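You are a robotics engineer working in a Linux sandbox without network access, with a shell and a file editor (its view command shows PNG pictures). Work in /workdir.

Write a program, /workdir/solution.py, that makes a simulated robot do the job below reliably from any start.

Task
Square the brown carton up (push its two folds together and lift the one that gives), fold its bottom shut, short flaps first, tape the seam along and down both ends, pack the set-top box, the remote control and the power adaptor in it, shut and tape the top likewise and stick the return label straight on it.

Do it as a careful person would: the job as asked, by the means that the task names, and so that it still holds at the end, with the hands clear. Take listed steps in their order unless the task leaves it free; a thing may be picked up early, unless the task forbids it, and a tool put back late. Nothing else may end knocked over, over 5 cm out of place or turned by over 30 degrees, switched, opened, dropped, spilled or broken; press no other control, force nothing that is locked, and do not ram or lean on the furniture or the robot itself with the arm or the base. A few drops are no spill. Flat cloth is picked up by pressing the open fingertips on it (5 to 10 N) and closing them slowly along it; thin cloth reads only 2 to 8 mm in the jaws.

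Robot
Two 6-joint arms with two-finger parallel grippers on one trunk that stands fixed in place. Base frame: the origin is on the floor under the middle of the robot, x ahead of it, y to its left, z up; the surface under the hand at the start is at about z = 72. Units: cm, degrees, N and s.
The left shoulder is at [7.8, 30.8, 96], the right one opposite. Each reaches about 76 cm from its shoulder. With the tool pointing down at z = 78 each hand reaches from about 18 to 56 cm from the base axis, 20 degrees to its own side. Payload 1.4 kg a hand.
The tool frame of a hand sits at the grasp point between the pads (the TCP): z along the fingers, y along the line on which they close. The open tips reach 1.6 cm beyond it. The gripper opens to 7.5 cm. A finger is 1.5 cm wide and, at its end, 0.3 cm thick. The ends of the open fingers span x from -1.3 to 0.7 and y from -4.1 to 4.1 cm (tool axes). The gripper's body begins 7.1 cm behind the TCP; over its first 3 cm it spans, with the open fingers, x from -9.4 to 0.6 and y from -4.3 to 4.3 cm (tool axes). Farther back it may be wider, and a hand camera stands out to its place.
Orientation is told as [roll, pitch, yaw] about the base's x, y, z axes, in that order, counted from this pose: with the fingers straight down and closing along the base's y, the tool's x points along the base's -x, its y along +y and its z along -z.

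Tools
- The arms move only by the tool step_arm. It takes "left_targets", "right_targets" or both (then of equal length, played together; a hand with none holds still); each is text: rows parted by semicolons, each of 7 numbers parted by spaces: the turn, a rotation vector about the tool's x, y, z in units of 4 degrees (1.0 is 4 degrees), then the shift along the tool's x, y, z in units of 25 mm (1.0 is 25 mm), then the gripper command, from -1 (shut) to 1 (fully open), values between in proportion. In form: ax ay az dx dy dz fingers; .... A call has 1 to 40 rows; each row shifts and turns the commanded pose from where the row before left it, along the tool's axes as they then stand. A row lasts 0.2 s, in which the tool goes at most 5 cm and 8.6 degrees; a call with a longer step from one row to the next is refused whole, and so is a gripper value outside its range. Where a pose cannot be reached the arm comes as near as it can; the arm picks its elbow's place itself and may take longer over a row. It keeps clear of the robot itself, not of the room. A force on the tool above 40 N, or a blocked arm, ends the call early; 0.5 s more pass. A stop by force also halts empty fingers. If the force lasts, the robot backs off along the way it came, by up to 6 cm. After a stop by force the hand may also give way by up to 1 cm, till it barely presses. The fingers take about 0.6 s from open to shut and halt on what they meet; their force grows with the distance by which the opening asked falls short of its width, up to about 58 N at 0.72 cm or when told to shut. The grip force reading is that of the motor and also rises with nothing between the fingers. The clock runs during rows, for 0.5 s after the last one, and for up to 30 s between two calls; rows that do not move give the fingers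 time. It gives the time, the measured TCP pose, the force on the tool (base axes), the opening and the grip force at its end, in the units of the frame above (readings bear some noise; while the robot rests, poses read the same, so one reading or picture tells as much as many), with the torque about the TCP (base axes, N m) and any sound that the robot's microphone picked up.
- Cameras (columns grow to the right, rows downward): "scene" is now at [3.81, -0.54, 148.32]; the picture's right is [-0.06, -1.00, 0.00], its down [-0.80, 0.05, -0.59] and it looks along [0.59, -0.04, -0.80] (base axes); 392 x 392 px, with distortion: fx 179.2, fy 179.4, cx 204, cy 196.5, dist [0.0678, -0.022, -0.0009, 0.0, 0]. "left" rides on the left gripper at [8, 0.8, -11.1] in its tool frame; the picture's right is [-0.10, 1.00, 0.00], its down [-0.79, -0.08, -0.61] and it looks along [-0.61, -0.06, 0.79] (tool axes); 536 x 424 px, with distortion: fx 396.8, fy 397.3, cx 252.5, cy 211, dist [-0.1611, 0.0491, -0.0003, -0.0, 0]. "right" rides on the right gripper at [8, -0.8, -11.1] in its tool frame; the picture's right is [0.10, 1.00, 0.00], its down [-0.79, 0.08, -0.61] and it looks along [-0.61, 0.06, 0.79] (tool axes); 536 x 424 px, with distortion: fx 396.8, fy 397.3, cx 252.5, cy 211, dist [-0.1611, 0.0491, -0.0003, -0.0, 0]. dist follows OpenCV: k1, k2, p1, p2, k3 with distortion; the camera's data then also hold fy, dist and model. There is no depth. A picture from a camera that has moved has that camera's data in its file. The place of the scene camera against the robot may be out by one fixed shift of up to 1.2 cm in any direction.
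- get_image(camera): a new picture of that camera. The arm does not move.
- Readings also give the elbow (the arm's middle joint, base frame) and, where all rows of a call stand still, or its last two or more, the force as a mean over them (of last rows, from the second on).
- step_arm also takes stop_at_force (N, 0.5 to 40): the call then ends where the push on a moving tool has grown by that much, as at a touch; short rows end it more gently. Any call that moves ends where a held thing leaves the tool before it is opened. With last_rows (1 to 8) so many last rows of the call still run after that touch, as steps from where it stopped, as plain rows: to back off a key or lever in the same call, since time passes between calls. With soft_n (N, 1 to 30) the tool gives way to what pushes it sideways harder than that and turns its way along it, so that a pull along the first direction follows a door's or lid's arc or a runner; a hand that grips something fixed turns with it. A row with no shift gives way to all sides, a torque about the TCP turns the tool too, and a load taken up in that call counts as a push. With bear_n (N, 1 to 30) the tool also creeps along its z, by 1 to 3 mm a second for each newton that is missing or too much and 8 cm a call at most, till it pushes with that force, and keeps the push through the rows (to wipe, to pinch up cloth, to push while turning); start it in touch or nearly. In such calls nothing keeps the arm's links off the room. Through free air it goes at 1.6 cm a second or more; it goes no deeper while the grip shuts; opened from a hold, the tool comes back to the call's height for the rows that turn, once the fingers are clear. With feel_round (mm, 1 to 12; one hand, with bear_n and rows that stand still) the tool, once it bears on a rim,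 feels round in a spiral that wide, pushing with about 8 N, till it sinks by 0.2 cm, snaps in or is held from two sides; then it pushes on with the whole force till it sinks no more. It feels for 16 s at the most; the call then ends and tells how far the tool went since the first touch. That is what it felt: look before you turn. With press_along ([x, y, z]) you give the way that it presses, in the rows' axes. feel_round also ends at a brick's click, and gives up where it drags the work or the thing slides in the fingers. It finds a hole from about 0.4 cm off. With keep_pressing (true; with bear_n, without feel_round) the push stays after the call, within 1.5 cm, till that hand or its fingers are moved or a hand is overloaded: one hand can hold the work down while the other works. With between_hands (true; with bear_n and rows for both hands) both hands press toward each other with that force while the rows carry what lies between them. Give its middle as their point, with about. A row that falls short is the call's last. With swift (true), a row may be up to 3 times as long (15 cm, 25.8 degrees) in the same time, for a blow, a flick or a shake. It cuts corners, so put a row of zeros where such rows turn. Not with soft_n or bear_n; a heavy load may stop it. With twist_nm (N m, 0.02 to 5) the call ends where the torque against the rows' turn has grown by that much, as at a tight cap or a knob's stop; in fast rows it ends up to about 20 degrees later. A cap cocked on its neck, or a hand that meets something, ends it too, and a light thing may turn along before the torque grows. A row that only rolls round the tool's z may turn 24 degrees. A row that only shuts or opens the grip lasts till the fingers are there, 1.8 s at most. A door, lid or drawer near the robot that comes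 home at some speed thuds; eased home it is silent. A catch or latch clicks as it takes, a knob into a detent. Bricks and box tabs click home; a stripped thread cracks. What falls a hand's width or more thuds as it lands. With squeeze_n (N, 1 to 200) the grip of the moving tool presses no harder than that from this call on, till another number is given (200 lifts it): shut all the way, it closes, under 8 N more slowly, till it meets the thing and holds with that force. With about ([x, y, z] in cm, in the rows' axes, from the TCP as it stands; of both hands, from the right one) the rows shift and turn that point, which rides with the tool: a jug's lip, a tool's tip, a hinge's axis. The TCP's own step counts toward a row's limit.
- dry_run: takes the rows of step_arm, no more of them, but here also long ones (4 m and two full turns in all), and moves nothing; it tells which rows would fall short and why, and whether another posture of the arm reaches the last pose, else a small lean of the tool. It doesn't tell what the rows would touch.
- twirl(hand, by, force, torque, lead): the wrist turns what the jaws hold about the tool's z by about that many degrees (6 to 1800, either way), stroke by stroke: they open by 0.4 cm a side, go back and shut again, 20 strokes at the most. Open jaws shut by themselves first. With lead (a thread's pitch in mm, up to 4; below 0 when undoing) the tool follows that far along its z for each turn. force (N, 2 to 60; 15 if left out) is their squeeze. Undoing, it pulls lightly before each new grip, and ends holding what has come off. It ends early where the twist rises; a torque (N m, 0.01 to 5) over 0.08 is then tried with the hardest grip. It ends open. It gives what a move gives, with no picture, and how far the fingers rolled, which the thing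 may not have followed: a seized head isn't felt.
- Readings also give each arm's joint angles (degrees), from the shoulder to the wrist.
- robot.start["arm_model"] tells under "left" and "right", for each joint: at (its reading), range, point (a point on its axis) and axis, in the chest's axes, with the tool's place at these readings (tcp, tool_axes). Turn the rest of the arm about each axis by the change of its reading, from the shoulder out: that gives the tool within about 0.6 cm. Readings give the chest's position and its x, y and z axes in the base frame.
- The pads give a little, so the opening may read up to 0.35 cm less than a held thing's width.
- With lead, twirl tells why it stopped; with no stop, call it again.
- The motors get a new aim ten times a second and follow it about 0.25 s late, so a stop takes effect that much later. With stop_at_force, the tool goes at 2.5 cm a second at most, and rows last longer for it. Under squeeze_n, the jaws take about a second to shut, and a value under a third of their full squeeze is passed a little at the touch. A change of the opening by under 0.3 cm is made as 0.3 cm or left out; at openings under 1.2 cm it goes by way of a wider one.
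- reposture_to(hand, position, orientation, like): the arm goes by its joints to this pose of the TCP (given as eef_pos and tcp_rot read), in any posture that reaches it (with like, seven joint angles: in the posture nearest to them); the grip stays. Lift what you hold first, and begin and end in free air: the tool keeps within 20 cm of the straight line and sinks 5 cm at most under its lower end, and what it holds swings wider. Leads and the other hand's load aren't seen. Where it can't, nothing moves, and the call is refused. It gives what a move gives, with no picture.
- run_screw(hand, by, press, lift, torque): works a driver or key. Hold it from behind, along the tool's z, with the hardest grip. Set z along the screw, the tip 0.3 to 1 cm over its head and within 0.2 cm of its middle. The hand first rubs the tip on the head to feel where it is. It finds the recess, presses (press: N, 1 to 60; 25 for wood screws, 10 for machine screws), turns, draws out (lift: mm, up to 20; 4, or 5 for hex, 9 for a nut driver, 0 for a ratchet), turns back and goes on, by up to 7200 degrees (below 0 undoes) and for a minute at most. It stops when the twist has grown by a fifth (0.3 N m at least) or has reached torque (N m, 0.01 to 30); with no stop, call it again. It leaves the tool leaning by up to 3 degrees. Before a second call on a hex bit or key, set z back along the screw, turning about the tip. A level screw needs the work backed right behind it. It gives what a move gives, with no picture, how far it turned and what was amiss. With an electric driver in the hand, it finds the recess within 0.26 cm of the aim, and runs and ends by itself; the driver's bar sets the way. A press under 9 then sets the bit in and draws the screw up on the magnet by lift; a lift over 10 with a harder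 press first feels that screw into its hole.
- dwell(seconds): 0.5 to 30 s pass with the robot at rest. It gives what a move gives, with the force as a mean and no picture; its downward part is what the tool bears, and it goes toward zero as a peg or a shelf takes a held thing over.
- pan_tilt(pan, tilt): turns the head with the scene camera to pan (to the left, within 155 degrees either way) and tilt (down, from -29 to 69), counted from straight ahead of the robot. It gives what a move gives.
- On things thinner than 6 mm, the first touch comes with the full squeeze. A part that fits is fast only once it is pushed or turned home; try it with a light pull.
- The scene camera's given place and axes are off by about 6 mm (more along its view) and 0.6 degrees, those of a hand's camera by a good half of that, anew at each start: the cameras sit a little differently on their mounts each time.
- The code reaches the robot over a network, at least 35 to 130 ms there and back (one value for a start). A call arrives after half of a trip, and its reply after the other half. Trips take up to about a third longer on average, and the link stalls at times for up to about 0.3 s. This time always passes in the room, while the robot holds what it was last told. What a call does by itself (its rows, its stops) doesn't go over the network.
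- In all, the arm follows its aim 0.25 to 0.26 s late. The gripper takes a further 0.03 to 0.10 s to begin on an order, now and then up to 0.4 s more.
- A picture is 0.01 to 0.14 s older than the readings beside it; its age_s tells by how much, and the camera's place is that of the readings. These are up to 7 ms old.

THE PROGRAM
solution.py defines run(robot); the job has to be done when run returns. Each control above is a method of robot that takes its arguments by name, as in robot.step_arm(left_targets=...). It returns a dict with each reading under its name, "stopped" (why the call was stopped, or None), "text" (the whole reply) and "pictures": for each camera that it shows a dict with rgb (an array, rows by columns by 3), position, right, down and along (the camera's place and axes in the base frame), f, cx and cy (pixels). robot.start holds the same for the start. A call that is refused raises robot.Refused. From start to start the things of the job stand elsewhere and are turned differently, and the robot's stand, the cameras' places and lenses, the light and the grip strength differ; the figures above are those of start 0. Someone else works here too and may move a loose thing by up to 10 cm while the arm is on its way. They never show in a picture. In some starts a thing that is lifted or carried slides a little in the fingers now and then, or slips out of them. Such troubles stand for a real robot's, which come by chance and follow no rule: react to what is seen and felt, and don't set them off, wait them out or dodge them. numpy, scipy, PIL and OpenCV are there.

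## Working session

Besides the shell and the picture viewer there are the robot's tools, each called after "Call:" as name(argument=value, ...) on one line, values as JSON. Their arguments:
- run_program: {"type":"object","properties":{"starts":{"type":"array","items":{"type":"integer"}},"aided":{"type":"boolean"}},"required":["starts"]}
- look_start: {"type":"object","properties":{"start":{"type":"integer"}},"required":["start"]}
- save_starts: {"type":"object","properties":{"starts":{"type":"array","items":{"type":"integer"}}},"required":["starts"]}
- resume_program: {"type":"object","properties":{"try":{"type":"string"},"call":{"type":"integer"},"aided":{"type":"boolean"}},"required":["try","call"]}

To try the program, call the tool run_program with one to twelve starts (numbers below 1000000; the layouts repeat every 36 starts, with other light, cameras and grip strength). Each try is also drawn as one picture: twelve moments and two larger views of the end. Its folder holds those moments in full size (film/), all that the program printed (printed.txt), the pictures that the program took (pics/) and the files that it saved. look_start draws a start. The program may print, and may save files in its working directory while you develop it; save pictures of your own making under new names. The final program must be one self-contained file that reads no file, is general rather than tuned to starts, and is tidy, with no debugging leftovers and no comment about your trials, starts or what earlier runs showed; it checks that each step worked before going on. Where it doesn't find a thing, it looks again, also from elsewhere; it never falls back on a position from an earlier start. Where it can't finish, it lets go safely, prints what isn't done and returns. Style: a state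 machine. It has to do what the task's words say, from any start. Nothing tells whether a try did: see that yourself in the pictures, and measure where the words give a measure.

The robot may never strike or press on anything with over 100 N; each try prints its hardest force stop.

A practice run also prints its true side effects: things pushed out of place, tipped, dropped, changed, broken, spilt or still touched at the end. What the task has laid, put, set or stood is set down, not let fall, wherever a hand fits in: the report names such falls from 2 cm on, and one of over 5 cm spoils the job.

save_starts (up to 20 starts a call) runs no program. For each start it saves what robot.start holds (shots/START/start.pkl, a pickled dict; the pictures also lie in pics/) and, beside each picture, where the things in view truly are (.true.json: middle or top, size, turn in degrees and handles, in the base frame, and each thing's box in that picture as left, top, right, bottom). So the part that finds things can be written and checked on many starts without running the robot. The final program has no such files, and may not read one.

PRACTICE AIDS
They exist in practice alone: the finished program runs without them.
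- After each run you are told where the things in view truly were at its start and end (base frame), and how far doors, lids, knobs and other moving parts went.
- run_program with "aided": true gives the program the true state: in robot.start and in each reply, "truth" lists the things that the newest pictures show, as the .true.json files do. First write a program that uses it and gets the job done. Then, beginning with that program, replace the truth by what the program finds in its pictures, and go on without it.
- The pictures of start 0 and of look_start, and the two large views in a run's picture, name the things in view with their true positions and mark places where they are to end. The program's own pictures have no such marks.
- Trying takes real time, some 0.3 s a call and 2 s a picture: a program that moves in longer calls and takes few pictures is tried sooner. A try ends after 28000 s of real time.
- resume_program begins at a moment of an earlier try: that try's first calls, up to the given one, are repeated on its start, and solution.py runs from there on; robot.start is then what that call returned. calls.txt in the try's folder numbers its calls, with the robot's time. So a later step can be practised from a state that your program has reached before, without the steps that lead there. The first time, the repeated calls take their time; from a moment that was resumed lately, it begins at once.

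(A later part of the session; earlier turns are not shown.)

Call:
run_program(starts=[0,1,2,3], aided=true)

```text
start 0: the program ran to its end; ended at 1215 s after 727 calls; force stops 0; side effects: none; picture: runs/122_start0/film.png
truly, at the start (base frame, cm): brown carton middle [39.0, -19.2, 72.2], turned -83.0 degrees; set-top box middle [38.2, 1.4, 73.4], turned -180.0 degrees; brown carton inside top [34.8, -19.7, 79.8], turned -83.0 degrees; remote control middle [46.2, 11.0, 73.0], turned 36.0 degrees; power adaptor middle [52.3, -1.2, 73.5], turned 46.0 degrees; return label middle [67.7, 4.7, 79.5], turned -96.0 degrees; brown carton left bottom flap middle [30.4, -16.7, 72.8], turned to 0.0 degrees (shut 90.0, open 0.0); brown carton left wall middle [38.6, -15.8, 72.8], turned to 2.0 degrees (shut 90.0, open 0.0); brown carton front bottom flap middle [30.4, -20.2, 72.2], turned to 0.0 degrees (shut 90.0, open 0.0); brown carton left top flap middle [46.8, -14.8, 72.8], turned to 0.0 degrees (shut 90.0, open 0.0); brown carton back bottom flap middle [32.1, -35.1, 73.1], turned to 0.0 degrees (shut 90.0, open 0.0); brown carton front top flap middle [47.6, -18.3, 72.2], turned to 0.0 degrees (shut 90.0, open 0.0); brown carton back wall middle [40.7, -34.1, 73.1], turned to 178.0 degrees (shut 90.0, open 0.0); brown carton back top flap middle [49.3, -33.2, 73.1], turned to 0.0 degrees (shut 90.0, open 0.0); blue tape gun middle [52.7, -55.8, 74.9], turned 0.0 degrees
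truly, at the end (base frame, cm): brown carton middle [51.6, -8.1, 77.0], turned -40.0 degrees; return label middle [44.4, -17.1, 82.0], turned -128.0 degrees; blue tape gun middle [52.8, -55.5, 74.9], turned 0.0 degrees; brown carton back wall middle [41.2, -19.5, 77.0], turned to 87.8 degrees (shut 90.0, open 0.0); brown carton back top flap middle [43.7, -16.6, 81.8], turned to 90.0 degrees (shut 90.0, open 0.0); brown carton left top flap middle [40.7, -9.2, 81.3], turned to 91.3 degrees (shut 90.0, open 0.0)
truly, parts that move: brown carton left bottom flap turns from 90 (shut) to 0 (open) degrees: 0 at the start, 0 to 149.6 on the way, 89.7 at the end; brown carton left wall turns from 90 (shut) to 0 (open) degrees: 2 at the start, 2 to 135 on the way, 92.2 at the end; brown carton front bottom flap turns from 90 (shut) to 0 (open) degrees: 0 at the start, -0.8 to 90.3 on the way, 90 at the end; brown carton left top flap turns from 90 (shut) to 0 (open) degrees: 0 at the start, 0 to 150.6 on the way, 91.3 at the end; brown carton back bottom flap turns from 90 (shut) to 0 (open) degrees: 0 at the start, -1.3 to 90.3 on the way, 90 at the end; brown carton front top flap turns from 90 (shut) to 0 (open) degrees: 0 at the start, -2.3 to 90.4 on the way, 90.2 at the end; brown carton back wall turns from 90 (shut) to 0 (open) degrees: 178 at the start, 45 to 178 on the way, 87.8 at the end; brown carton back top flap turns from 90 (shut) to 0 (open) degrees: 0 at the start, 0 to 90.4 on the way, 90 at the end
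gauge -1.8 -1.5
40 stow_gun; 62 make_room: flat e[0.1 -0.8 2.0] w2
73 make_room: flat e[-0.1 -0.0 -1.2] w2
75 square: T0 @45,-24,86 e[0.3 0.1 -0.1 -0.9] w93/93 f-0,-0,0,0
99 tumble: T0 @39,-21,85 e[0.4 0.3 -4.6 -4.4] w85/94 f-0,-0,0,0
112 tumble: T1 @39,-21,90 e[0.4 0.2 0.0 0.2] w85/85 f-0,-0,0,0
113 fetch_gun; lag-0.0>148 139 fold_short: T1 @39,-21,90 e[0.5 0.2 0.0 2.8] w92/90 f91,88,0,-1
lag-0.4>90 165 fold_long: T1 @43,-19,132 e[0.2 -0.2 0.0 -3.1] w87/90 f91,89,53,53
#288 snap; 200 tape: T1 @45,-19,127 e[0.0 0.5 0.0 -1.7] w92/90 f91,90,90,90
291 check_tape: T1 @45,-19,129 e[0.1 0.1 0.0 0.0] w92/90 f91,90,90,90
301 tumble: T1 @45,-21,95 e[-0.3 0.3 4.7 -1.3] w92/90 f-,90,90,90
315 tumble: T2 @43,-21,95 e[0.4 0.4 2.8 -2.5] w92/90 f-,-0,0,1
330 tumble: T3 @43,-21,96 e[0.5 0.2 0.2 -1.6] w92/90 f-,-0,0,1
pack: the set-top box has been moved
332 pack: T3 @43,-21,96 e[0.5 0.1 0.2 -1.9] w92/90 f-0,-0,0,1 
344 pack: T3 @43,-21,95 e[1.5 0.3 0.2 -1.6] w92/90 f-0,-0,-1,0 set[-0.2 -3.6 2.1 1]
374 pack: T3 @42,-21,95 e[0.0 0.0 0.2 -1.8] w92/90 f-0,-0,1,0 set[-0.1 -3.0 2.1 3] rem[1.8 3.5 1.7 1]
434 pack: T3 @43,-21,95 e[0.5 0.1 0.2 -2.2] w92/90 f-0,-0,1,0 set[-0.2 -3.4 2.1 3] rem[1.8 3.0 1.7 1] pow[-0.5 -1.6 5.0 -87]
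497 pack: T3 @43,-21,95 e[0.5 0.2 0.2 -2.2] w92/90 f-0,-0,1,0 set[-0.2 -3.4 2.1 3] rem[1.8 3.0 1.7 1] pow[-0.5 -1.6 5.0 -87]
lag-0.1>148 498 fold_short: T3 @42,-21,93 e[0.2 0.1 0.2 -3.3] w92/90 f92,92,1,1
lag-0.3>90 524 fold_long: T3 @45,-16,137 e[0.5 -0.3 0.2 -2.6] w92/90 f91,92,-,53
#634 snap, rip; #635 snap; 560 tape: T3 @45,-15,137 e[0.1 0.8 0.2 -2.5] w92/90 f91,92,90,90
638 check_tape: T3 @45,-16,140 e[0.4 -0.0 0.2 0.9] w92/90 f-,92,-,90
647 peel; 664 stick; 682 press: L[-0.6 -3.8 5.0] y3 t0
700 return_gun; The carton is packed, taped and labelled.

start 1: the program ran to its end; ended at 608 s after 294 calls; force stops 0; side effects: none; picture: runs/122_start1/film.png
truly, at the start (base frame, cm): brown carton middle [41.7, -8.0, 72.2], turned -109.0 degrees; set-top box middle [28.8, 12.3, 73.4], turned -92.0 degrees; brown carton inside top [37.7, -6.6, 79.8], turned -109.0 degrees; remote control middle [38.0, 16.5, 73.0], turned -92.0 degrees; power adaptor middle [46.8, 15.2, 73.5], turned -157.0 degrees; return label middle [61.1, 12.6, 79.5], turned -91.0 degrees; brown carton back bottom flap middle [28.6, -19.3, 73.1], turned to 0.0 degrees (shut 90.0, open 0.0); brown carton back wall middle [36.8, -22.2, 73.1], turned to 178.0 degrees (shut 90.0, open 0.0); brown carton front bottom flap middle [33.5, -5.2, 72.2], turned to 0.0 degrees (shut 90.0, open 0.0); brown carton left bottom flap middle [35.0, -2.0, 72.8], turned to 0.0 degrees (shut 90.0, open 0.0); brown carton left wall middle [42.8, -4.7, 72.8], turned to 2.0 degrees (shut 90.0, open 0.0); brown carton back top flap middle [45.0, -25.0, 73.1], turned to 0.0 degrees (shut 90.0, open 0.0); brown carton front top flap middle [49.9, -10.8, 72.2], turned to 0.0 degrees (shut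 90.0, open 0.0); brown carton left top flap middle [50.6, -7.4, 72.8], turned to 0.0 degrees (shut 90.0, open 0.0); blue tape gun middle [47.9, -42.2, 74.9], turned 13.0 degrees; label feeder middle [64.4, 12.6, 75.7], turned -91.0 degrees
truly, at the end (base frame, cm): brown carton middle [41.5, -20.3, 84.4], turned -42.0 degrees; brown carton inside top [46.6, -14.6, 88.6], turned -42.0 degrees; blue tape gun middle [39.3, -54.0, 74.9], turned 12.0 degrees; brown carton front bottom flap middle [44.0, -17.5, 89.2], turned to 90.3 degrees (shut 90.0, open 0.0); brown carton right bottom flap middle [52.4, -19.6, 88.8], turned to 90.0 degrees (shut 90.0, open 0.0); brown carton right wall middle [55.2, -22.2, 84.4], turned to 87.5 degrees (shut 90.0, open 0.0); brown carton left bottom flap middle [41.2, -10.0, 88.6], turned to 93.8 degrees (shut 90.0, open 0.0)
truly, parts that move: brown carton back bottom flap turns from 90 (shut) to 0 (open) degrees: 0 at the start, 0 to 90.4 on the way, 90.3 at the end; brown carton back wall turns from 90 (shut) to 0 (open) degrees: 178 at the start, 45 to 178 on the way, 92.5 at the end; brown carton front bottom flap turns from 90 (shut) to 0 (open) degrees: 0 at the start, 0 to 90.4 on the way, 90.3 at the end; brown carton left bottom flap turns from 90 (shut) to 0 (open) degrees: 0 at the start, 0 to 154.6 on the way, 93.8 at the end; brown carton left wall turns from 90 (shut) to 0 (open) degrees: 2 at the start, 2 to 135 on the way, 87.5 at the end; brown carton back top flap turns from 90 (shut) to 0 (open) degrees: 0 at the start, -0.2 to 0.7 on the way, 0.7 at the end; brown carton front top flap turns from 90 (shut) to 0 (open) degrees: 0 at the start, -0.3 to 0.9 on the way, 0.7 at the end; brown carton left top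 flap turns from 90 (shut) to 0 (open) degrees: 0 at the start, 0 to 0 on the way, -0 at the end
gauge -1.4 -0.4
40 stow_gun; 60 make_room: flat e[0.6 -1.8 2.0] w2
70 make_room: flat e[0.0 0.1 -0.2] w2
72 square: T0 @40,-10,87 e[0.2 0.6 -0.1 0.3] w93/89 f-,0,-,0
93 tumble: T0 @41,-11,95 e[0.1 0.0 -4.6 -5.4] w85/93 f-,0,0,-
108 tumble: T1 @41,-11,101 e[0.3 0.1 0.0 0.8] w85/85 f-,0,0,-
109 fetch_gun; lag-0.1>148 133 fold_short: T1 @41,-11,100 e[0.7 0.3 0.0 1.6] w88/90 f-,88,1,-
lag-0.2>90 157 fold_long: T1 @45,-15,131 e[0.1 -0.1 0.0 -4.3] w87/90 f94,90,53,-
#264 snap; 193 tape: T1 @45,-14,134 e[-0.5 0.7 0.0 -4.7] w88/90 f94,90,90,90
267 check_tape: T1 @45,-15,140 e[-0.0 -0.1 0.0 1.6] w88/90 f94,90,90,-
tumble: the carton is out of reach
276 tumble: T1 @45,-15,141 e[0.0 -0.2 0.0 2.5] w88/90 f94,90,90,-
tumble: the carton is out of reach
281 tumble: T1 @45,-15,141 e[0.0 -0.2 0.0 2.8] w88/90 f94,90,90,-
tumble: the carton is out of reach
286 tumble: T1 @45,-15,141 e[0.0 -0.2 0.0 2.6] w88/90 f94,90,90,-
tumble: the carton is out of reach
gave up
291 tumble: T1 @45,-15,141 e[0.0 -0.1 0.0 2.1] w88/90 f94,90,90,-
Not done: pack the set-top box

start 2: the program ran to its end; ended at 447 s after 248 calls; force stops 0; side effects: none; picture: runs/122_start2/film.png
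truly, at the start (base frame, cm): set-top box middle [27.1, 12.0, 73.4], turned 79.0 degrees; brown carton inside top [35.9, -13.5, 79.8], turned -89.0 degrees; remote control middle [44.3, 14.0, 73.0], turned -1.0 degrees; power adaptor middle [38.8, 6.1, 73.5], turned -13.0 degrees; return label middle [58.0, 9.2, 79.5], turned -99.0 degrees; brown carton front bottom flap middle [31.4, -13.6, 72.2], turned to 0.0 degrees (shut 90.0, open 0.0); brown carton left bottom flap middle [31.8, -10.1, 72.8], turned to 0.0 degrees (shut 90.0, open 0.0); brown carton back bottom flap middle [31.7, -28.6, 73.1], turned to 0.0 degrees (shut 90.0, open 0.0); brown carton left wall middle [40.0, -9.9, 72.8], turned to 2.0 degrees (shut 90.0, open 0.0); brown carton back wall middle [40.3, -28.4, 73.1], turned to 178.0 degrees (shut 90.0, open 0.0); brown carton left top flap middle [48.3, -9.8, 72.8], turned to 0.0 degrees (shut 90.0, open 0.0); brown carton front top flap middle [48.7, -13.3, 72.2], turned to 0.0 degrees (shut 90.0, open 0.0); brown carton back top flap middle [48.9, -28.3, 73.1], turned to 0.0 degrees (shut 90.0, open 0.0); blue tape gun middle [44.7, -49.7, 74.9], turned 7.0 degrees
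truly, at the end (base frame, cm): remote control middle [44.3, 14.0, 73.0], turned -1.0 degrees; power adaptor middle [38.5, 7.9, 73.5], turned 6.0 degrees; return label middle [58.0, 9.2, 79.5], turned -99.0 degrees; blue tape gun middle [49.4, -59.0, 74.9], turned 0.0 degrees; brown carton back bottom flap middle [31.5, -14.7, 85.6], turned to 0.0 degrees (shut 90.0, open 0.0); brown carton back wall middle [40.0, -13.2, 85.6], turned to 119.7 degrees (shut 90.0, open 0.0)
truly, parts that move: brown carton front bottom flap turns from 90 (shut) to 0 (open) degrees: 0 at the start, 0 to 0.2 on the way, 0.2 at the end; brown carton left bottom flap turns from 90 (shut) to 0 (open) degrees: 0 at the start, 0 to 0 on the way, 0 at the end; brown carton back bottom flap turns from 90 (shut) to 0 (open) degrees: 0 at the start, 0 to 0 on the way, 0 at the end; brown carton left wall turns from 90 (shut) to 0 (open) degrees: 2 at the start, 2 to 135 on the way, 60.3 at the end; brown carton back wall turns from 90 (shut) to 0 (open) degrees: 178 at the start, 45 to 178 on the way, 119.7 at the end; brown carton left top flap turns from 90 (shut) to 0 (open) degrees: 0 at the start, 0 to 0.1 on the way, 0.1 at the end; brown carton front top flap turns from 90 (shut) to 0 (open) degrees: 0 at the start, 0 to 2.1 on the way, 1.3 at the end; brown carton back top flap turns from 90 (shut) to 0 (open) degrees: 0 at the start, 0 to 1.2 on the way, 1.2 at the end
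gauge -1.2 -1.0
40 stow_gun; 59 make_room: flat e[-1.3 -1.3 0.0] w2
71 make_room: flat e[-0.0 0.1 -1.3] w2
73 square: T0 @40,-17,88 e[0.3 0.1 -0.1 -0.5] w93/93 f-,0,0,0
97 tumble: T0 @43,-15,95 e[3.9 -1.5 0.4 0.4] w71/95 f-,0,-,0
111 tumble: T0 @43,-15,95 e[3.9 -2.8 0.9 -1.3] w61/71 f-,0,-,0
122 tumble: T0 @43,-15,95 e[3.7 -2.5 0.7 -0.1] w64/61 f-,-0,-,0
134 tumble: T0 @43,-15,95 e[3.7 -2.6 0.8 -0.1] w64/64 f-,-0,-,0
146 tumble: T0 @43,-15,95 e[3.7 -2.7 0.8 -0.8] w63/63 f-,-0,-,0
157 tumble: T0 @43,-15,95 e[4.7 -2.6 0.7 1.0] w65/63 f-,-0,-,0
170 tumble: T0 @43,-13,95 e[4.6 -1.6 0.5 -0.8] w69/64 f-,-0,-,0
183 tumble: T0 @43,-13,95 e[4.9 -2.4 0.5 -3.0] w69/69 f-,-0,-,0
197 tumble: T0 @43,-15,95 e[5.2 -4.5 1.0 -6.0] w60/69 f-,-0,-,0
210 tumble: T0 @41,-15,95 e[4.1 -3.4 1.0 -3.6] w60/60 f-,-0,-,0
221 tumble: T0 @43,-15,95 e[6.4 -4.4 0.9 -6.0] w61/60 f-,-0,-,0
234 tumble: T0 @43,-15,95 e[4.9 -4.4 1.0 -4.7] w60/61 f-,-0,-,0
Not done: shut and tape its bottom

start 3: the program ran to its end; ended at 1269 s after 746 calls; force stops 0; side effects: none; picture: runs/122_start3/film.png
truly, at the start (base frame, cm): brown carton middle [49.0, -8.7, 72.2], turned -90.0 degrees; set-top box middle [41.5, 9.3, 73.4], turned -4.0 degrees; brown carton inside top [44.8, -8.7, 79.8], turned -90.0 degrees; remote control middle [44.9, 19.2, 73.0], turned -18.0 degrees; power adaptor middle [53.1, 9.0, 73.5], turned -86.0 degrees; return label middle [63.8, 12.8, 79.5], turned -90.0 degrees; brown carton left bottom flap middle [40.8, -5.2, 72.8], turned to 0.0 degrees (shut 90.0, open 0.0); brown carton front bottom flap middle [40.4, -8.7, 72.2], turned to 0.0 degrees (shut 90.0, open 0.0); brown carton back bottom flap middle [40.4, -23.7, 73.1], turned to 0.0 degrees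 (shut 90.0, open 0.0); brown carton left wall middle [49.0, -5.2, 72.8], turned to 2.0 degrees (shut 90.0, open 0.0); brown carton back wall middle [49.0, -23.7, 73.1], turned to 178.0 degrees (shut 90.0, open 0.0); brown carton left top flap middle [57.2, -5.2, 72.8], turned to 0.0 degrees (shut 90.0, open 0.0); brown carton front top flap middle [57.6, -8.7, 72.2], turned to 0.0 degrees (shut 90.0, open 0.0); brown carton back top flap middle [57.6, -23.7, 73.1], turned to 0.0 degrees (shut 90.0, open 0.0)
truly, at the end (base frame, cm): return label middle [42.7, -18.6, 82.0], turned -134.0 degrees; brown carton back wall middle [40.1, -21.0, 77.0], turned to 92.5 degrees (shut 90.0, open 0.0); blue tape gun middle [53.7, -46.8, 74.9], turned 10.0 degrees; brown carton back top flap middle [42.8, -18.3, 81.8], turned to 90.0 degrees (shut 90.0, open 0.0); brown carton right wall middle [53.2, -23.3, 77.0], turned to 87.5 degrees (shut 90.0, open 0.0)
truly, parts that move: brown carton left bottom flap turns from 90 (shut) to 0 (open) degrees: 0 at the start, 0 to 153.6 on the way, 89.7 at the end; brown carton front bottom flap turns from 90 (shut) to 0 (open) degrees: 0 at the start, 0 to 90.4 on the way, 90 at the end; brown carton back bottom flap turns from 90 (shut) to 0 (open) degrees: 0 at the start, 0 to 90.4 on the way, 90 at the end; brown carton left wall turns from 90 (shut) to 0 (open) degrees: 2 at the start, 2 to 135 on the way, 87.5 at the end; brown carton back wall turns from 90 (shut) to 0 (open) degrees: 178 at the start, 45 to 178 on the way, 92.5 at the end; brown carton left top flap turns from 90 (shut) to 0 (open) degrees: 0 at the start, 0 to 150.6 on the way, 91.3 at the end; brown carton front top flap turns from 90 (shut) to 0 (open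) degrees: 0 at the start, -1.1 to 90.3 on the way, 90.2 at the end; brown carton back top flap turns from 90 (shut) to 0 (open) degrees: 0 at the start, -0.6 to 90.4 on the way, 90 at the end
gauge 0.0 0.1
40 stow_gun; 63 make_room: flat e[-1.4 -1.3 1.0] w2
75 make_room: flat e[0.1 -0.1 0.3] w2
77 square: T0 @45,-13,89 e[0.2 -0.1 -0.1 1.0] w93/94 f-,0,-,0
103 tumble: T0 @43,-15,95 e[0.0 0.2 -4.6 -0.8] w87/94 f-,0,0,0
115 tumble: T1 @43,-15,99 e[0.1 0.1 0.0 2.9] w87/85 f-,0,0,0
116 fetch_gun; lag0.0>148 144 fold_short: T1 @43,-15,98 e[0.2 0.5 0.0 5.1] w90/90 f-,89,0,0
lag-0.3>90 169 fold_long: ?
#275 snap; 206 tape: T1 @45,-14,134 e[0.0 1.2 0.0 -0.9] w88/90 f93,90,90,90
278 check_tape: T1 @45,-15,138 e[0.1 0.0 0.0 3.5] w88/90 f93,90,90,-
  #292 left  rm can: row 1 (row 1: the arm would meet the robot's body; s
  #293 left  rm can: row 1 (row 1: the arm would meet the robot's body; s
288 tumble: T1 @45,-15,95 e[0.2 -0.0 4.7 -0.1] w88/90 f-,-,-,-
304 tumble: T2 @45,-15,95 e[0.2 -0.1 2.8 1.6] w88/90 f-,-0,-,1
319 tumble: T3 @45,-15,95 e[0.3 0.2 0.2 2.0] w88/90 f-,-0,-,1
pack: the set-top box has been moved
321 pack: T3 @45,-15,96 e[0.1 0.1 0.2 2.2] w88/90 f-,-0,-,1 
353 pack: T3 @45,-15,96 e[1.6 0.1 0.2 -0.1] w88/90 f-0,-0,-1,1 set[0.1 -3.5 2.1 -1]
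pack: the remote control has been moved
385 pack: T3 @44,-15,98 e[0.2 0.1 0.2 2.2] w88/90 f-,-0,-,1 
pack: the remote control has been moved
426 pack: T3 @44,-15,98 e[0.2 0.2 0.2 2.3] w88/90 f-,-0,-,1 
444 pack: T3 @44,-15,97 e[-0.1 0.2 0.2 0.7] w88/90 f-0,-0,-0,1 set[-0.3 -2.8 2.1 3] rem[2.8 3.7 1.7 -2]
475 pack: T3 @44,-15,98 e[0.3 0.0 0.2 1.5] w88/90 f-0,-0,-0,0 set[0.0 -3.2 2.1 2] rem[2.9 3.4 1.7 -3] pow[-0.5 -3.2 5.0 -90]
524 pack: T3 @44,-15,98 e[0.3 0.1 0.2 1.5] w88/90 f-,-0,-,0 set[0.0 -3.2 2.1 2] rem[2.9 3.4 1.7 -3] pow[-0.5 -3.2 5.0 -90]
lag-0.2>148 525 fold_short: T3 @44,-15,100 e[-0.2 0.1 0.2 3.5] w88/90 f-,88,-,1
lag-0.3>90 551 fold_long: T3 @45,-16,135 e[0.0 -0.4 0.2 0.8] w88/90 f-,89,-,53
#655 snap, rip, snap; 586 tape: T3 @45,-15,134 e[-0.1 0.5 0.2 -0.7] w88/90 f91,90,90,90
658 check_tape: T3 @46,-15,137 e[0.3 -0.1 0.2 2.8] w88/90 f-,90,-,90
667 peel; 685 stick; 703 press: L[-0.4 -4.2 5.0] y1 t0
722 return_gun; The carton is packed, taped and labelled.
```

```bash
cd /workdir && ls && wc -l src/*.py && ls runs | tail -8 && cat mk.sh
```

```text
cal.py
cal2.py
cal3.py
cal4.py
clr.py
conv.py
crop.py
ed.py
ex
fake.py
g1.py
id.py
kfit.py
kin0.py
last.sh
last2.py
lay.py
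lay2.py
layouts.pkl
mk.sh
mont.py
off.py
old
parts
pics
r1.py
r2.py
runs
s1.py
s2.py
s3.py
short.py
shots
solution.py
src
start0
summ.py
t_a.py
t_ad.py
t_dry.py
t_find.py
t_ik.py
t_lab.py
t_plan.py
t_refit.py
t_spot.py
t_spots.py
t_sq.py
t_way.py
tab.py
tipcrop.py
v
   164 src/arms.py
   133 src/bench.py
   130 src/body.py
   213 src/cam.py
   238 src/core.py
   136 src/dev.py
   118 src/eyes.py
   388 src/job.py
   214 src/moves.py
   186 src/plans.py
   322 src/things.py
   183 src/ways.py
  2425 total
118_start2
119_start2
120_start2
121_start2
122_start0
122_start1
122_start2
122_start3
#!/bin/bash
# mk.sh 'python lines' [runs/DIR:call ...]
(for f in $(cat parts) dev; do cat src/$f.py; done; [ -f ex/cur.py ] && cat ex/cur.py; echo "$1") > solution.py; shift
for m in "$@"; do d=$(ls -d runs/${m%%:*}); n=${m##*:}; t=$(grep "^$n " $d/calls.txt | cut -d" " -f2); echo "RESUME.append(($t, $n, '$(base64 -w0 $d/mark_$n.pkl)'))" >> solution.py; done
python -c "import ast;ast.parse(open('solution.py').read())"
```

```bash
cd /workdir && cat src/job.py
```

```text
# ---------------------------------------------------------------- the job

class Job(Handler):
    """Each state does one step, checks it and returns the next state."""

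    WORK_YAWS, TAPE_YAWS, LABEL_YAWS = (95, 85, 105), (136, 130, 142, 124), (130, 115, 145, 100)
    FOLD_HEIGHTS = (0.96, 0.9, 0.78, 1.02, 0.85, 0.68)
    MOST_VISITS = {"make_room": 12, "square": 12, "tumble": 12, "pack": 14}

    def __init__(self, robot):
        super().__init__(robot)
        self.visits = collections.Counter()

    def survey(self):
        self.rest()
        self.arms.reply = self.arms.robot.pan_tilt(pan=-18, tilt=58)
        views = self.views()
        self.table = Table(views[0])
        for thing in self.things():
            self.locate(thing, views)
        flat = self.eyes.calibrate(self.carton, self.obstacles() + [Block.between((0, -200, 0), (200, 200, TABLE + 8))])
        if flat is None:
            raise Trouble("the cameras do not agree")
        self.carton, views = flat, self.views()
        self.table = Table(views[0])
        for thing in self.things()[1:]:
            self.locate(thing, views)
        self.taping = [Grasp("right", *next(self.gun.holds()))]
        self.parking = vec(self.table.front + 22, self.table.right, 0)
        return self.stow_gun

    def shift_gun(self, wanted, ideal):
        self.rest()
        self.look_round()
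        plan = self.plan_relay(self.gun, wanted, ideal)
        if plan is None:
            raise Trouble("the tape gun is out of reach")
        self.pick(self.gun, plan[0])
        self.gun_home = self.gun_home or self.gun.but()
        self.put("right", plan[1])

    def stow_gun(self):
        """Lays the gun far back at the table's right end, out of the way of the flat carton."""
        self.shift_gun([Grasp("right", *hold) for hold in self.gun.holds()], vec(80, self.table.right - 10, 0))
        return self.make_room

    def fetch_gun(self):
        """Lays the gun ready, turned so that it can be taken for taping."""
        self.shift_gun(self.taping, self.parking)
        self.rest()
        return self.fold_short

    def make_room(self):
        """Drags the flat carton to where both hands get at its folds."""
        self.rest()
        self.look_round()
        flat = self.carton

        def cost(place):
            return 0.5 * abs(place.at[0] - 43) + 0.3 * abs(place.at[1] + 21) + 0.3 * abs(place.yaw + 90)

        def spares(place):
            yield 2.5 + min(self.space(flat, flat.towards(place, k / 6)) for k in range(1, 6))
            yield self.plan_squaring(place)[1]

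        goal, spare = best_of(self.places(flat, np.arange(37, 56, 3), np.arange(-42, -12, 2), (-90, -82, -98), cost, 1), spares, 1.9)
        if self.plan_squaring(flat)[1] > np.clip(spare - 1, 0.2, 0.6) and (goal is None or cost(flat) < cost(goal) + 4):
            return self.square
        if spare < 0.9 and self.clear_area(flat.but(at=vec(max(43, self.table.front + 12), self.table.left - 46, 0), yaw=-90)):
            return self.make_room
        if goal is None:
            raise Trouble("there is no room to square the carton up")
        goal = flat.towards(goal, min(1, 50 / abs(goal.yaw - flat.yaw + 1e-6)))
        pairs = [{"left": -point, "right": point} for point in (11 * X, vec(9, -8, 0), vec(9, 8, 0), -9 * Y, 9 * Y)]
        self.drag(flat, goal, best_of(pairs, lambda points: [self.plan_drag(flat, goal, points)[1]], 1.0)[0], 6)
        return self.make_room

    def square(self):
        """Pushes the folds together, lifts the one that gives and bends the walls past square, as they spring back.

        The carton opens only under a push right at its creases, so each try takes the fold at another height."""
        arms, flat = self.arms, self.carton
        self.look_round()
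        pitch, spare = self.plan_squaring(flat)
        if spare < 0:
            return self.make_room
        raised = dict.fromkeys(SIDE, 0.0)

        def stop(angle, push=0.0, down=0.0, off=0.0, up=0.0):
            return {hand: squaring_aim(hand, flat, pitch[hand], angle, push, down).but((raised[hand] + up) * Z - SIDE[hand] * off * heading(flat.yaw))
                    for hand in SIDE}

        def squeeze(*rows):
            self.through([stop(*row) for row in rows], speed=1, hold=1)
            if arms.lag("left") + arms.lag("right") < -3:
                raise Trouble("a finger has slipped off its fold")
            return norm(arms.now("left").tip - arms.now("right").tip)

        self.come_to(flat, stop(2, off=1.3, up=5))
        along = heading(flat.yaw)
        self.go(stop(2, off=1.3, up=1.3), speed=2)
        arms.settle(*SIDE)
        self.go({hand: aim.but((TABLE - 0.1 - aim.tip[2]) * Z, push=-2.5 * Z) for hand, aim in stop(2, off=1.3).items()}, speed=0.7, hold=1)
        raised = {hand: arms.now(hand).tip[2] - TABLE - 0.2 for hand in SIDE}
        if max(map(abs, raised.values())) > 0.9:
            raise Trouble("a finger has come down on something")
        height = arms.now("right").tip[2] + self.FOLD_HEIGHTS[self.visits["square"] % len(self.FOLD_HEIGHTS)]
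        flat.at = flat.at - 1.3 * along
        self.go({"right": [stop(2, off=off, up=-0.3)["right"] for off in (2.6, -0.2)]}, speed=0.7)
        for _ in range(6):
            self.go({"right": [stop(2, off=off)["right"] for off in (0.6, 0.6, -0.2)]}, speed=0.5)
            error = arms.now("right").tip[2] - height
            if abs(error) < 0.08:
                break
            raised["right"] -= 0.8 * error
        squeeze((2, 3), (2, 8))
        span = squeeze((2, 12))
        if squeeze((3, 17), (9, 17), (20, 14), (36, 12)) > span - 0.9:
            squeeze((20, 10), (2, 8), (2, 2))
            raise Trouble("the fold does not give")
        squeeze((50, 8), (70, 6), (82, 5, 3), (92, 3, 8))
        self.go({"left": [stop(2, off=off, up=up)["left"] for off, up in ((0, 0), (2, 1.5), (13.5, 6))]}, speed=2)
        self.go({"right": [stop(*row)["right"] for row in ((100, 2, 8), (110, 1, 7), (122, 0, 6), (135, 0, 6), (146, 0, 6))]}, speed=1)
        arms.dwell(15)
        self.go({"right": [stop(angle, off=off, up=off)["right"] for angle, off in ((138, 0), (124, 0.2), (110, 0.7), (97, 1.4), (85, 2.2))]}, speed=1.5)
        squared = Carton(flat.at - 7.5 * along, flat.yaw + 180).but(known=True)
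        self.carton = squared.but()
        self.rest()
        self.look_round([squared, flat])
        if isinstance(self.carton, FlatCarton):
            raise Trouble("the carton has fallen flat again")
        return self.tumble

    def tumble(self):
        """Looks how the carton lies, and tips it a quarter turn away from the robot unless the right end is up."""
        carton = self.carton
        if not carton.taped:
            self.look_round([carton.but(tumbles=k) for k in (0, 1)])
        else:
            tumbles = ("taped", "plain", "open").index(carton.top_in(self.look_round())) + 1
            self.look_round([carton.but(tumbles=tumbles, skew=0.0, flaps=np.full(4, 90.0 * (tumbles == 1)))])
        if carton.tumbles == (3 if carton.taped else 1):
            return self.pack if carton.taped else self.fetch_gun

        def tumble_room(place):
            return self.plan_clamp(place, place.tumbled())[1]

        def short_room(place):
            return self.plan_folding(place, SHORT_FLAPS)[1]

        next_room = (short_room, tumble_room, self.packing_room)[carton.tumbles]
        goal, _ = self.plan_station(carton.tumbled(), self.WORK_YAWS, next_room)
        if goal is None or self.plan_clamp(carton, goal)[1] < 0.2:
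            self.make_ready(self.WORK_YAWS, tumble_room)
            goal, _ = self.plan_station(carton.tumbled(), self.WORK_YAWS, next_room)
        if goal is None:
            raise Trouble("there is no room to turn the carton")
        self.lead(goal)
        return self.tumble

    def fold_short(self):
        self.look_round()
        self.make_ready(self.WORK_YAWS, lambda place: self.plan_folding(place, SHORT_FLAPS)[1])
        bent_before = self.carton.flaps[:2].any()
        return self.fold_long if self.fold(SHORT_FLAPS, SHORT_FOLD) == SHORT_FOLD[-1][0] or bent_before else self.fold_short

    def fold_long(self):
        """A long flap that will not start down is barred by a short one, which then has to be bent farther."""
        self.look_round()
        self.make_ready(self.TAPE_YAWS, lambda place: min(self.plan_taping(place)[2], self.plan_folding(place, LONG_FLAPS)[1]))
        angle = self.fold(LONG_FLAPS, LONG_FOLD)
        return self.tape if angle == LONG_FOLD[-1][0] else self.fold_long if self.carton.flaps[2] > 20 else self.fold_short

    def tape(self):
        """Runs the gun up one end wall, along the seam and down the other, while the left hand holds the flaps down."""
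        arms, carton = self.arms, self.carton
        self.look_round()
        self.make_ready(self.TAPE_YAWS, lambda place: self.plan_taping(place)[2])
        self.take(self.gun, self.taping, self.parking)
        straddle, steady, spare = self.plan_taping(carton)
        if spare < -1:
            raise Trouble("there is no room for taping")
        shift = np.zeros(3)

        def roll(*rows):
            """Tape is laid only along a straight line, so the roller goes in short steps and is steered after each."""
            arms.heard = ""
            for row in rows:
                start, goal = arms.aim["right"].but(-shift), roller_aim(carton, *row)
                count = math.ceil(max(norm(goal.point - start.point) / 2.1, norm(rotvec(start.R.T @ goal.R)) / 7.5, 0.1))
                for k in range(1, count + 1):
                    arms.move({"right": start.towards(goal, k / count).but(shift)}, speed=0.7)
                    if arms.reply["stopped"]:
                        raise Trouble("the gun has met something")
                    shift[:] -= np.clip((arms.now("right").point - carton.at) @ carton.away, -0.6, 0.6) * carton.away
            self.check_hold("right")
            return arms.heard

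        def bear(*rows):
            """Ends with the roller pressed on a face, which from then on counts as lying where it was met."""
            heard = roll(*rows, rows[-1])
            shift[:] -= np.clip(arms.lag("right"), -2.2, 2.2) * unit(arms.aim["right"].push)
            return heard

        arms.travel({"right": roller_aim(carton, -17, 3, -10)}, self.obstacles())
        self.come_to(carton, {"left": straddle_aim(carton, straddle, 7.5)})
        self.go({"left": straddle_aim(carton, straddle, 6), "right": roller_aim(carton, *TAPE_START[0])}, speed=1.5)
        arms.settle(*SIDE)
        self.go({"left": [straddle_aim(carton, straddle, up, push) for up, push in ((3.7, 2), (2.2, 7), (0.7, 12), (0.5, 16))]}, speed=1)
        if "rip" not in bear(*TAPE_START[1:]) + bear(*TAPE_UP):
            raise Trouble("the tape has not stuck to the end wall")
        roll(*TAPE_ON)
        left = arms.aim["left"]
        self.go({"left": [left.slack(), left.slack(3 * Z + 2 * carton.along, 0)]}, speed=1)
        arms.travel({"left": steady_aim(carton, steady, 3)}, self.obstacles(carton) + [carton.body()])
        arms.settle("left")
        self.go({"left": steady_aim(carton, steady, 0, 16)}, speed=1)
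        bear(*TAPE_DOWN)
        up = TAPE_DOWN[-1][1]
        for _ in range(6):
            rest = arms.now("right").point[2] - shift[2] - carton.height - TAIL
            if rest < 0.3:
                break
            up -= min(0.7 * rest + 0.1, 1.2)
            roll((12.4, up, 49, -4.5, 1))
        if not any("snap" in roll((12.4, up, lean, -4, 1)) for lean in (42, 36, 29, 21)):
            print("the blade was not heard to cut")
        arms.move({"right": [roller_aim(carton, *row).but(shift) for row in TAPE_OFF[:2]]}, speed=0.7)
        arms.move({"left": [steady_aim(carton, steady, 0), steady_aim(carton, steady, 5).but(3 * carton.away)]}, speed=1)
        arms.move({"right": [roller_aim(carton, *row).but(shift) for row in TAPE_OFF[2:]]}, speed=1.5)
        return self.check_tape

    def check_tape(self):
        """Lays the gun down and looks at the seam."""
        carton = self.carton
        if "right" in self.held:
            self.put("right", self.gun)
        self.rest()
        view = self.look_round([carton.but(flaps=np.full(4, 90.0)), carton.but()])
        if carton.flaps.min() < 90 or carton.taped_share(view) < 1:
            print("the tape does not run all along the seam")
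            return self.tape
        return self.tumble if carton.tumbles == 1 else self.peel

    def packing_room(self, place):
        return min(self.packing_grasps(self.items[0], place)[1] + 0.3, self.plan_folding(place, SHORT_FLAPS)[1])

    def pack(self):
        """Lowers the next item into the carton."""
        arms, carton = self.arms, self.carton
        item = next((item for item in self.items if item.floor == TABLE), None)
        self.rest()
        if item is None:
            return self.fold_short
        self.look_round()
        self.locate(item, self.views())
        self.make_ready(self.WORK_YAWS, self.packing_room)
        hand = self.take(item, self.packing_grasps(item, carton)[0], vec(38, 2, 0))
        grasp = self.held[hand][1]
        place, lean, _ = self.plan_packing(item, grasp, carton)
        self.come_to(carton, {hand: packing_way(grasp, place, carton, lean)[0]})
        self.check_hold(hand)
        place, lean, _ = self.plan_packing(item, grasp, carton)
        way = packing_way(grasp, place, carton, lean)
        for aim in way[:-1]:
            self.go({hand: aim}, speed=1.5)
            arms.settle(hand, tries=1)
        self.go({hand: way[-1].but(-0.3 * Z)}, speed=0.6)
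        self.release(hand, place, item.width + 0.9)
        self.go({hand: packing_way(grasp, place, carton, lean, item.width + 0.9)[-2::-1]}, speed=1.5)
        return self.pack

    def peel(self):
        """Pinches the label's free end and draws it off the feeder."""
        arms, feeder = self.arms, self.feeder
        self.rest()
        self.look_round()
        self.make_ready(self.LABEL_YAWS, lambda place: min(self.plan_labelling(place)[-1], self.home_room(place)))
        self.come_to(feeder, {"left": self.eyes.lookouts("left", feeder.point(0 * X), self.obstacles(), 1, (20, 38), (28, 80))[0]})
        R, *self.laying, spare = self.plan_labelling(self.carton)
        if spare < -0.8:
            raise Trouble("the label is out of reach")
        arms.grip("left", 2.5)
        arms.travel({"left": peeling_aim(feeder, R, 5, 2.5)}, self.obstacles())
        self.check_unmoved(feeder)
        self.go({"left": peeling_aim(feeder, R, 2.5, 2.5)}, speed=1)
        arms.settle("left")
        for back in (0, 0.6):
            self.go({"left": peeling_aim(feeder, R, back, 2.5)}, speed=0.5)
            arms.settle("left")
            arms.grip("left", 0)
            if arms.opening("left") < 0.2:
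                break
            arms.grip("left", 2.5)
        else:
            raise Trouble("the fingers catch the feeder's lip")
        self.go({"left": peeling_aim(feeder, R, 9.5)}, speed=0.7)
        feeder.shows = False
        arms.load["left"] = Load(placed(Block(4.5 * unit(R[:, 2] * (1, 0, 1)), (8, 6, 3)).balls(3), TIP, R.T))
        return self.stick

    def stick(self):
        """Lays the label on the carton, sets it straight, tacks its far end down and lets go of the near one."""
        arms, (laying, across, pressing) = self.arms, self.laying
        hover = label_place(self.carton, across)
        self.come_to(self.carton, {"left": laying_aim(hover, laying, 8), "right": dab_aim(hover, pressing, 5, up=9)})
        place = label_place(self.carton, across)
        self.label, aim, arms.load["left"] = place.but(raised=1.5), place, Load()
        for _ in range(3):
            self.go({"left": laying_aim(aim, laying, 6)}, speed=1)
            arms.settle("left")
            self.go({"left": [laying_aim(aim, laying, up) for up in (4, 3, 2, 1)]}, speed=0.5)
            if not self.spot(self.label, self.views("right"), within=6):
                self.go({"left": laying_aim(aim, laying, 8)}, speed=1)
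                return self.peel
            if abs(self.label.yaw - place.yaw) < 2.5 and abs((self.label.at - place.at) @ self.carton.away) < 0.6:
                break
            self.go({"left": [laying_aim(aim, laying, up) for up in (2, 4, 6)]}, speed=0.7)
            twist = place.yaw - self.label.yaw
            aim = aim.but(at=place.at + turn(Z, twist) @ (aim.at - self.label.at), yaw=aim.yaw + twist)
        self.go({"right": dab_aim(self.label, pressing, 4, up=2)}, speed=1.5)
        arms.settle("right")
        self.go({"right": dabs(self.label, pressing, (4, 2.4, 0.6), (0,))[:-2]}, speed=1)
        self.go({"left": laying_aim(aim, laying, 1, 1.0)}, hold=3)
        self.go({"left": laying_aim(aim, laying, 1.3, 1.0, 3)}, speed=0.4)
        self.go({"left": laying_aim(aim, laying, 5, 1.0, 5), "right": dab_aim(self.label, pressing, 0.6, up=2)}, speed=1)
        self.label.raised = 0.0
        return self.press

    def press(self):
        """Presses the label on all over."""
        pressing = self.laying[2]
        self.rest("left")
        self.come_to(self.label, {"right": dab_aim(self.label, pressing, 4, up=8)})
        self.go({"right": dab_aim(self.label, pressing, 0, up=2)}, speed=1.5)
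        self.go({"right": dabs(self.label, pressing, (0, -1.4, -2.8, -4.2, 1.4, 2.8, 4.2), (0, 2, -2))}, speed=1.2)
        self.go({"right": dab_aim(self.label, pressing, 4, up=8)}, speed=2)
        self.look_closely(self.label, "right")
        if abs(wrap(self.label.yaw - self.carton.yaw, 180)) > 6:
            print("the label sits askew")
        self.label.pressed = True
        self.rest()
        return self.return_gun

    def return_gun(self):
        self.look_round()
        self.make_ready(self.LABEL_YAWS, self.home_room)
        home = self.gun_home
        wanted = [grasp for grasp in (Grasp("right", *hold) for hold in self.gun.holds()) if self.grasp_room(grasp, self.gun, home) > 0.2]
        self.put(self.take(self.gun, wanted, self.parking), home)
        self.gun_home = None
        self.rest()
        return None

    def undone(self):
        """The parts of the job that are still to do."""
        carton, squared = self.carton, isinstance(self.carton, Carton)
        parts = {"square the carton up": squared, "shut and tape its bottom": squared and carton.taped,
                 **{f"pack the {item.name}": item.floor > TABLE for item in self.items},
                 "shut and tape its top": squared and carton.tumbles == 3 and carton.flaps.min() == 90,
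                 "stick the label on": self.label is not None and self.label.pressed, "put the tape gun back": self.gun_home is None}
        return [part for part, done in parts.items() if not done]

    def step(self, state):
        """Runs a state. After trouble the hands let go, and the same state comes again."""
        troubles = (Trouble, self.arms.robot.Refused)
        try:
            return state()
        except troubles as trouble:
            print(f"{state.__name__}: {trouble}")
        try:
            self.let_go()
        except troubles as trouble:
            print(f"letting go: {trouble}")
        return state

    def run(self, state):
        while state is not None and self.visits[state.__name__] < self.MOST_VISITS.get(state.__name__, 6):
            self.visits[state.__name__] += 1
            state = self.step(state)
        print("Not done: " + ", ".join(self.undone()) if self.undone() else "The carton is packed, taped and labelled.")


def run(robot):
    job = Job(robot)
    job.run(job.survey)
```

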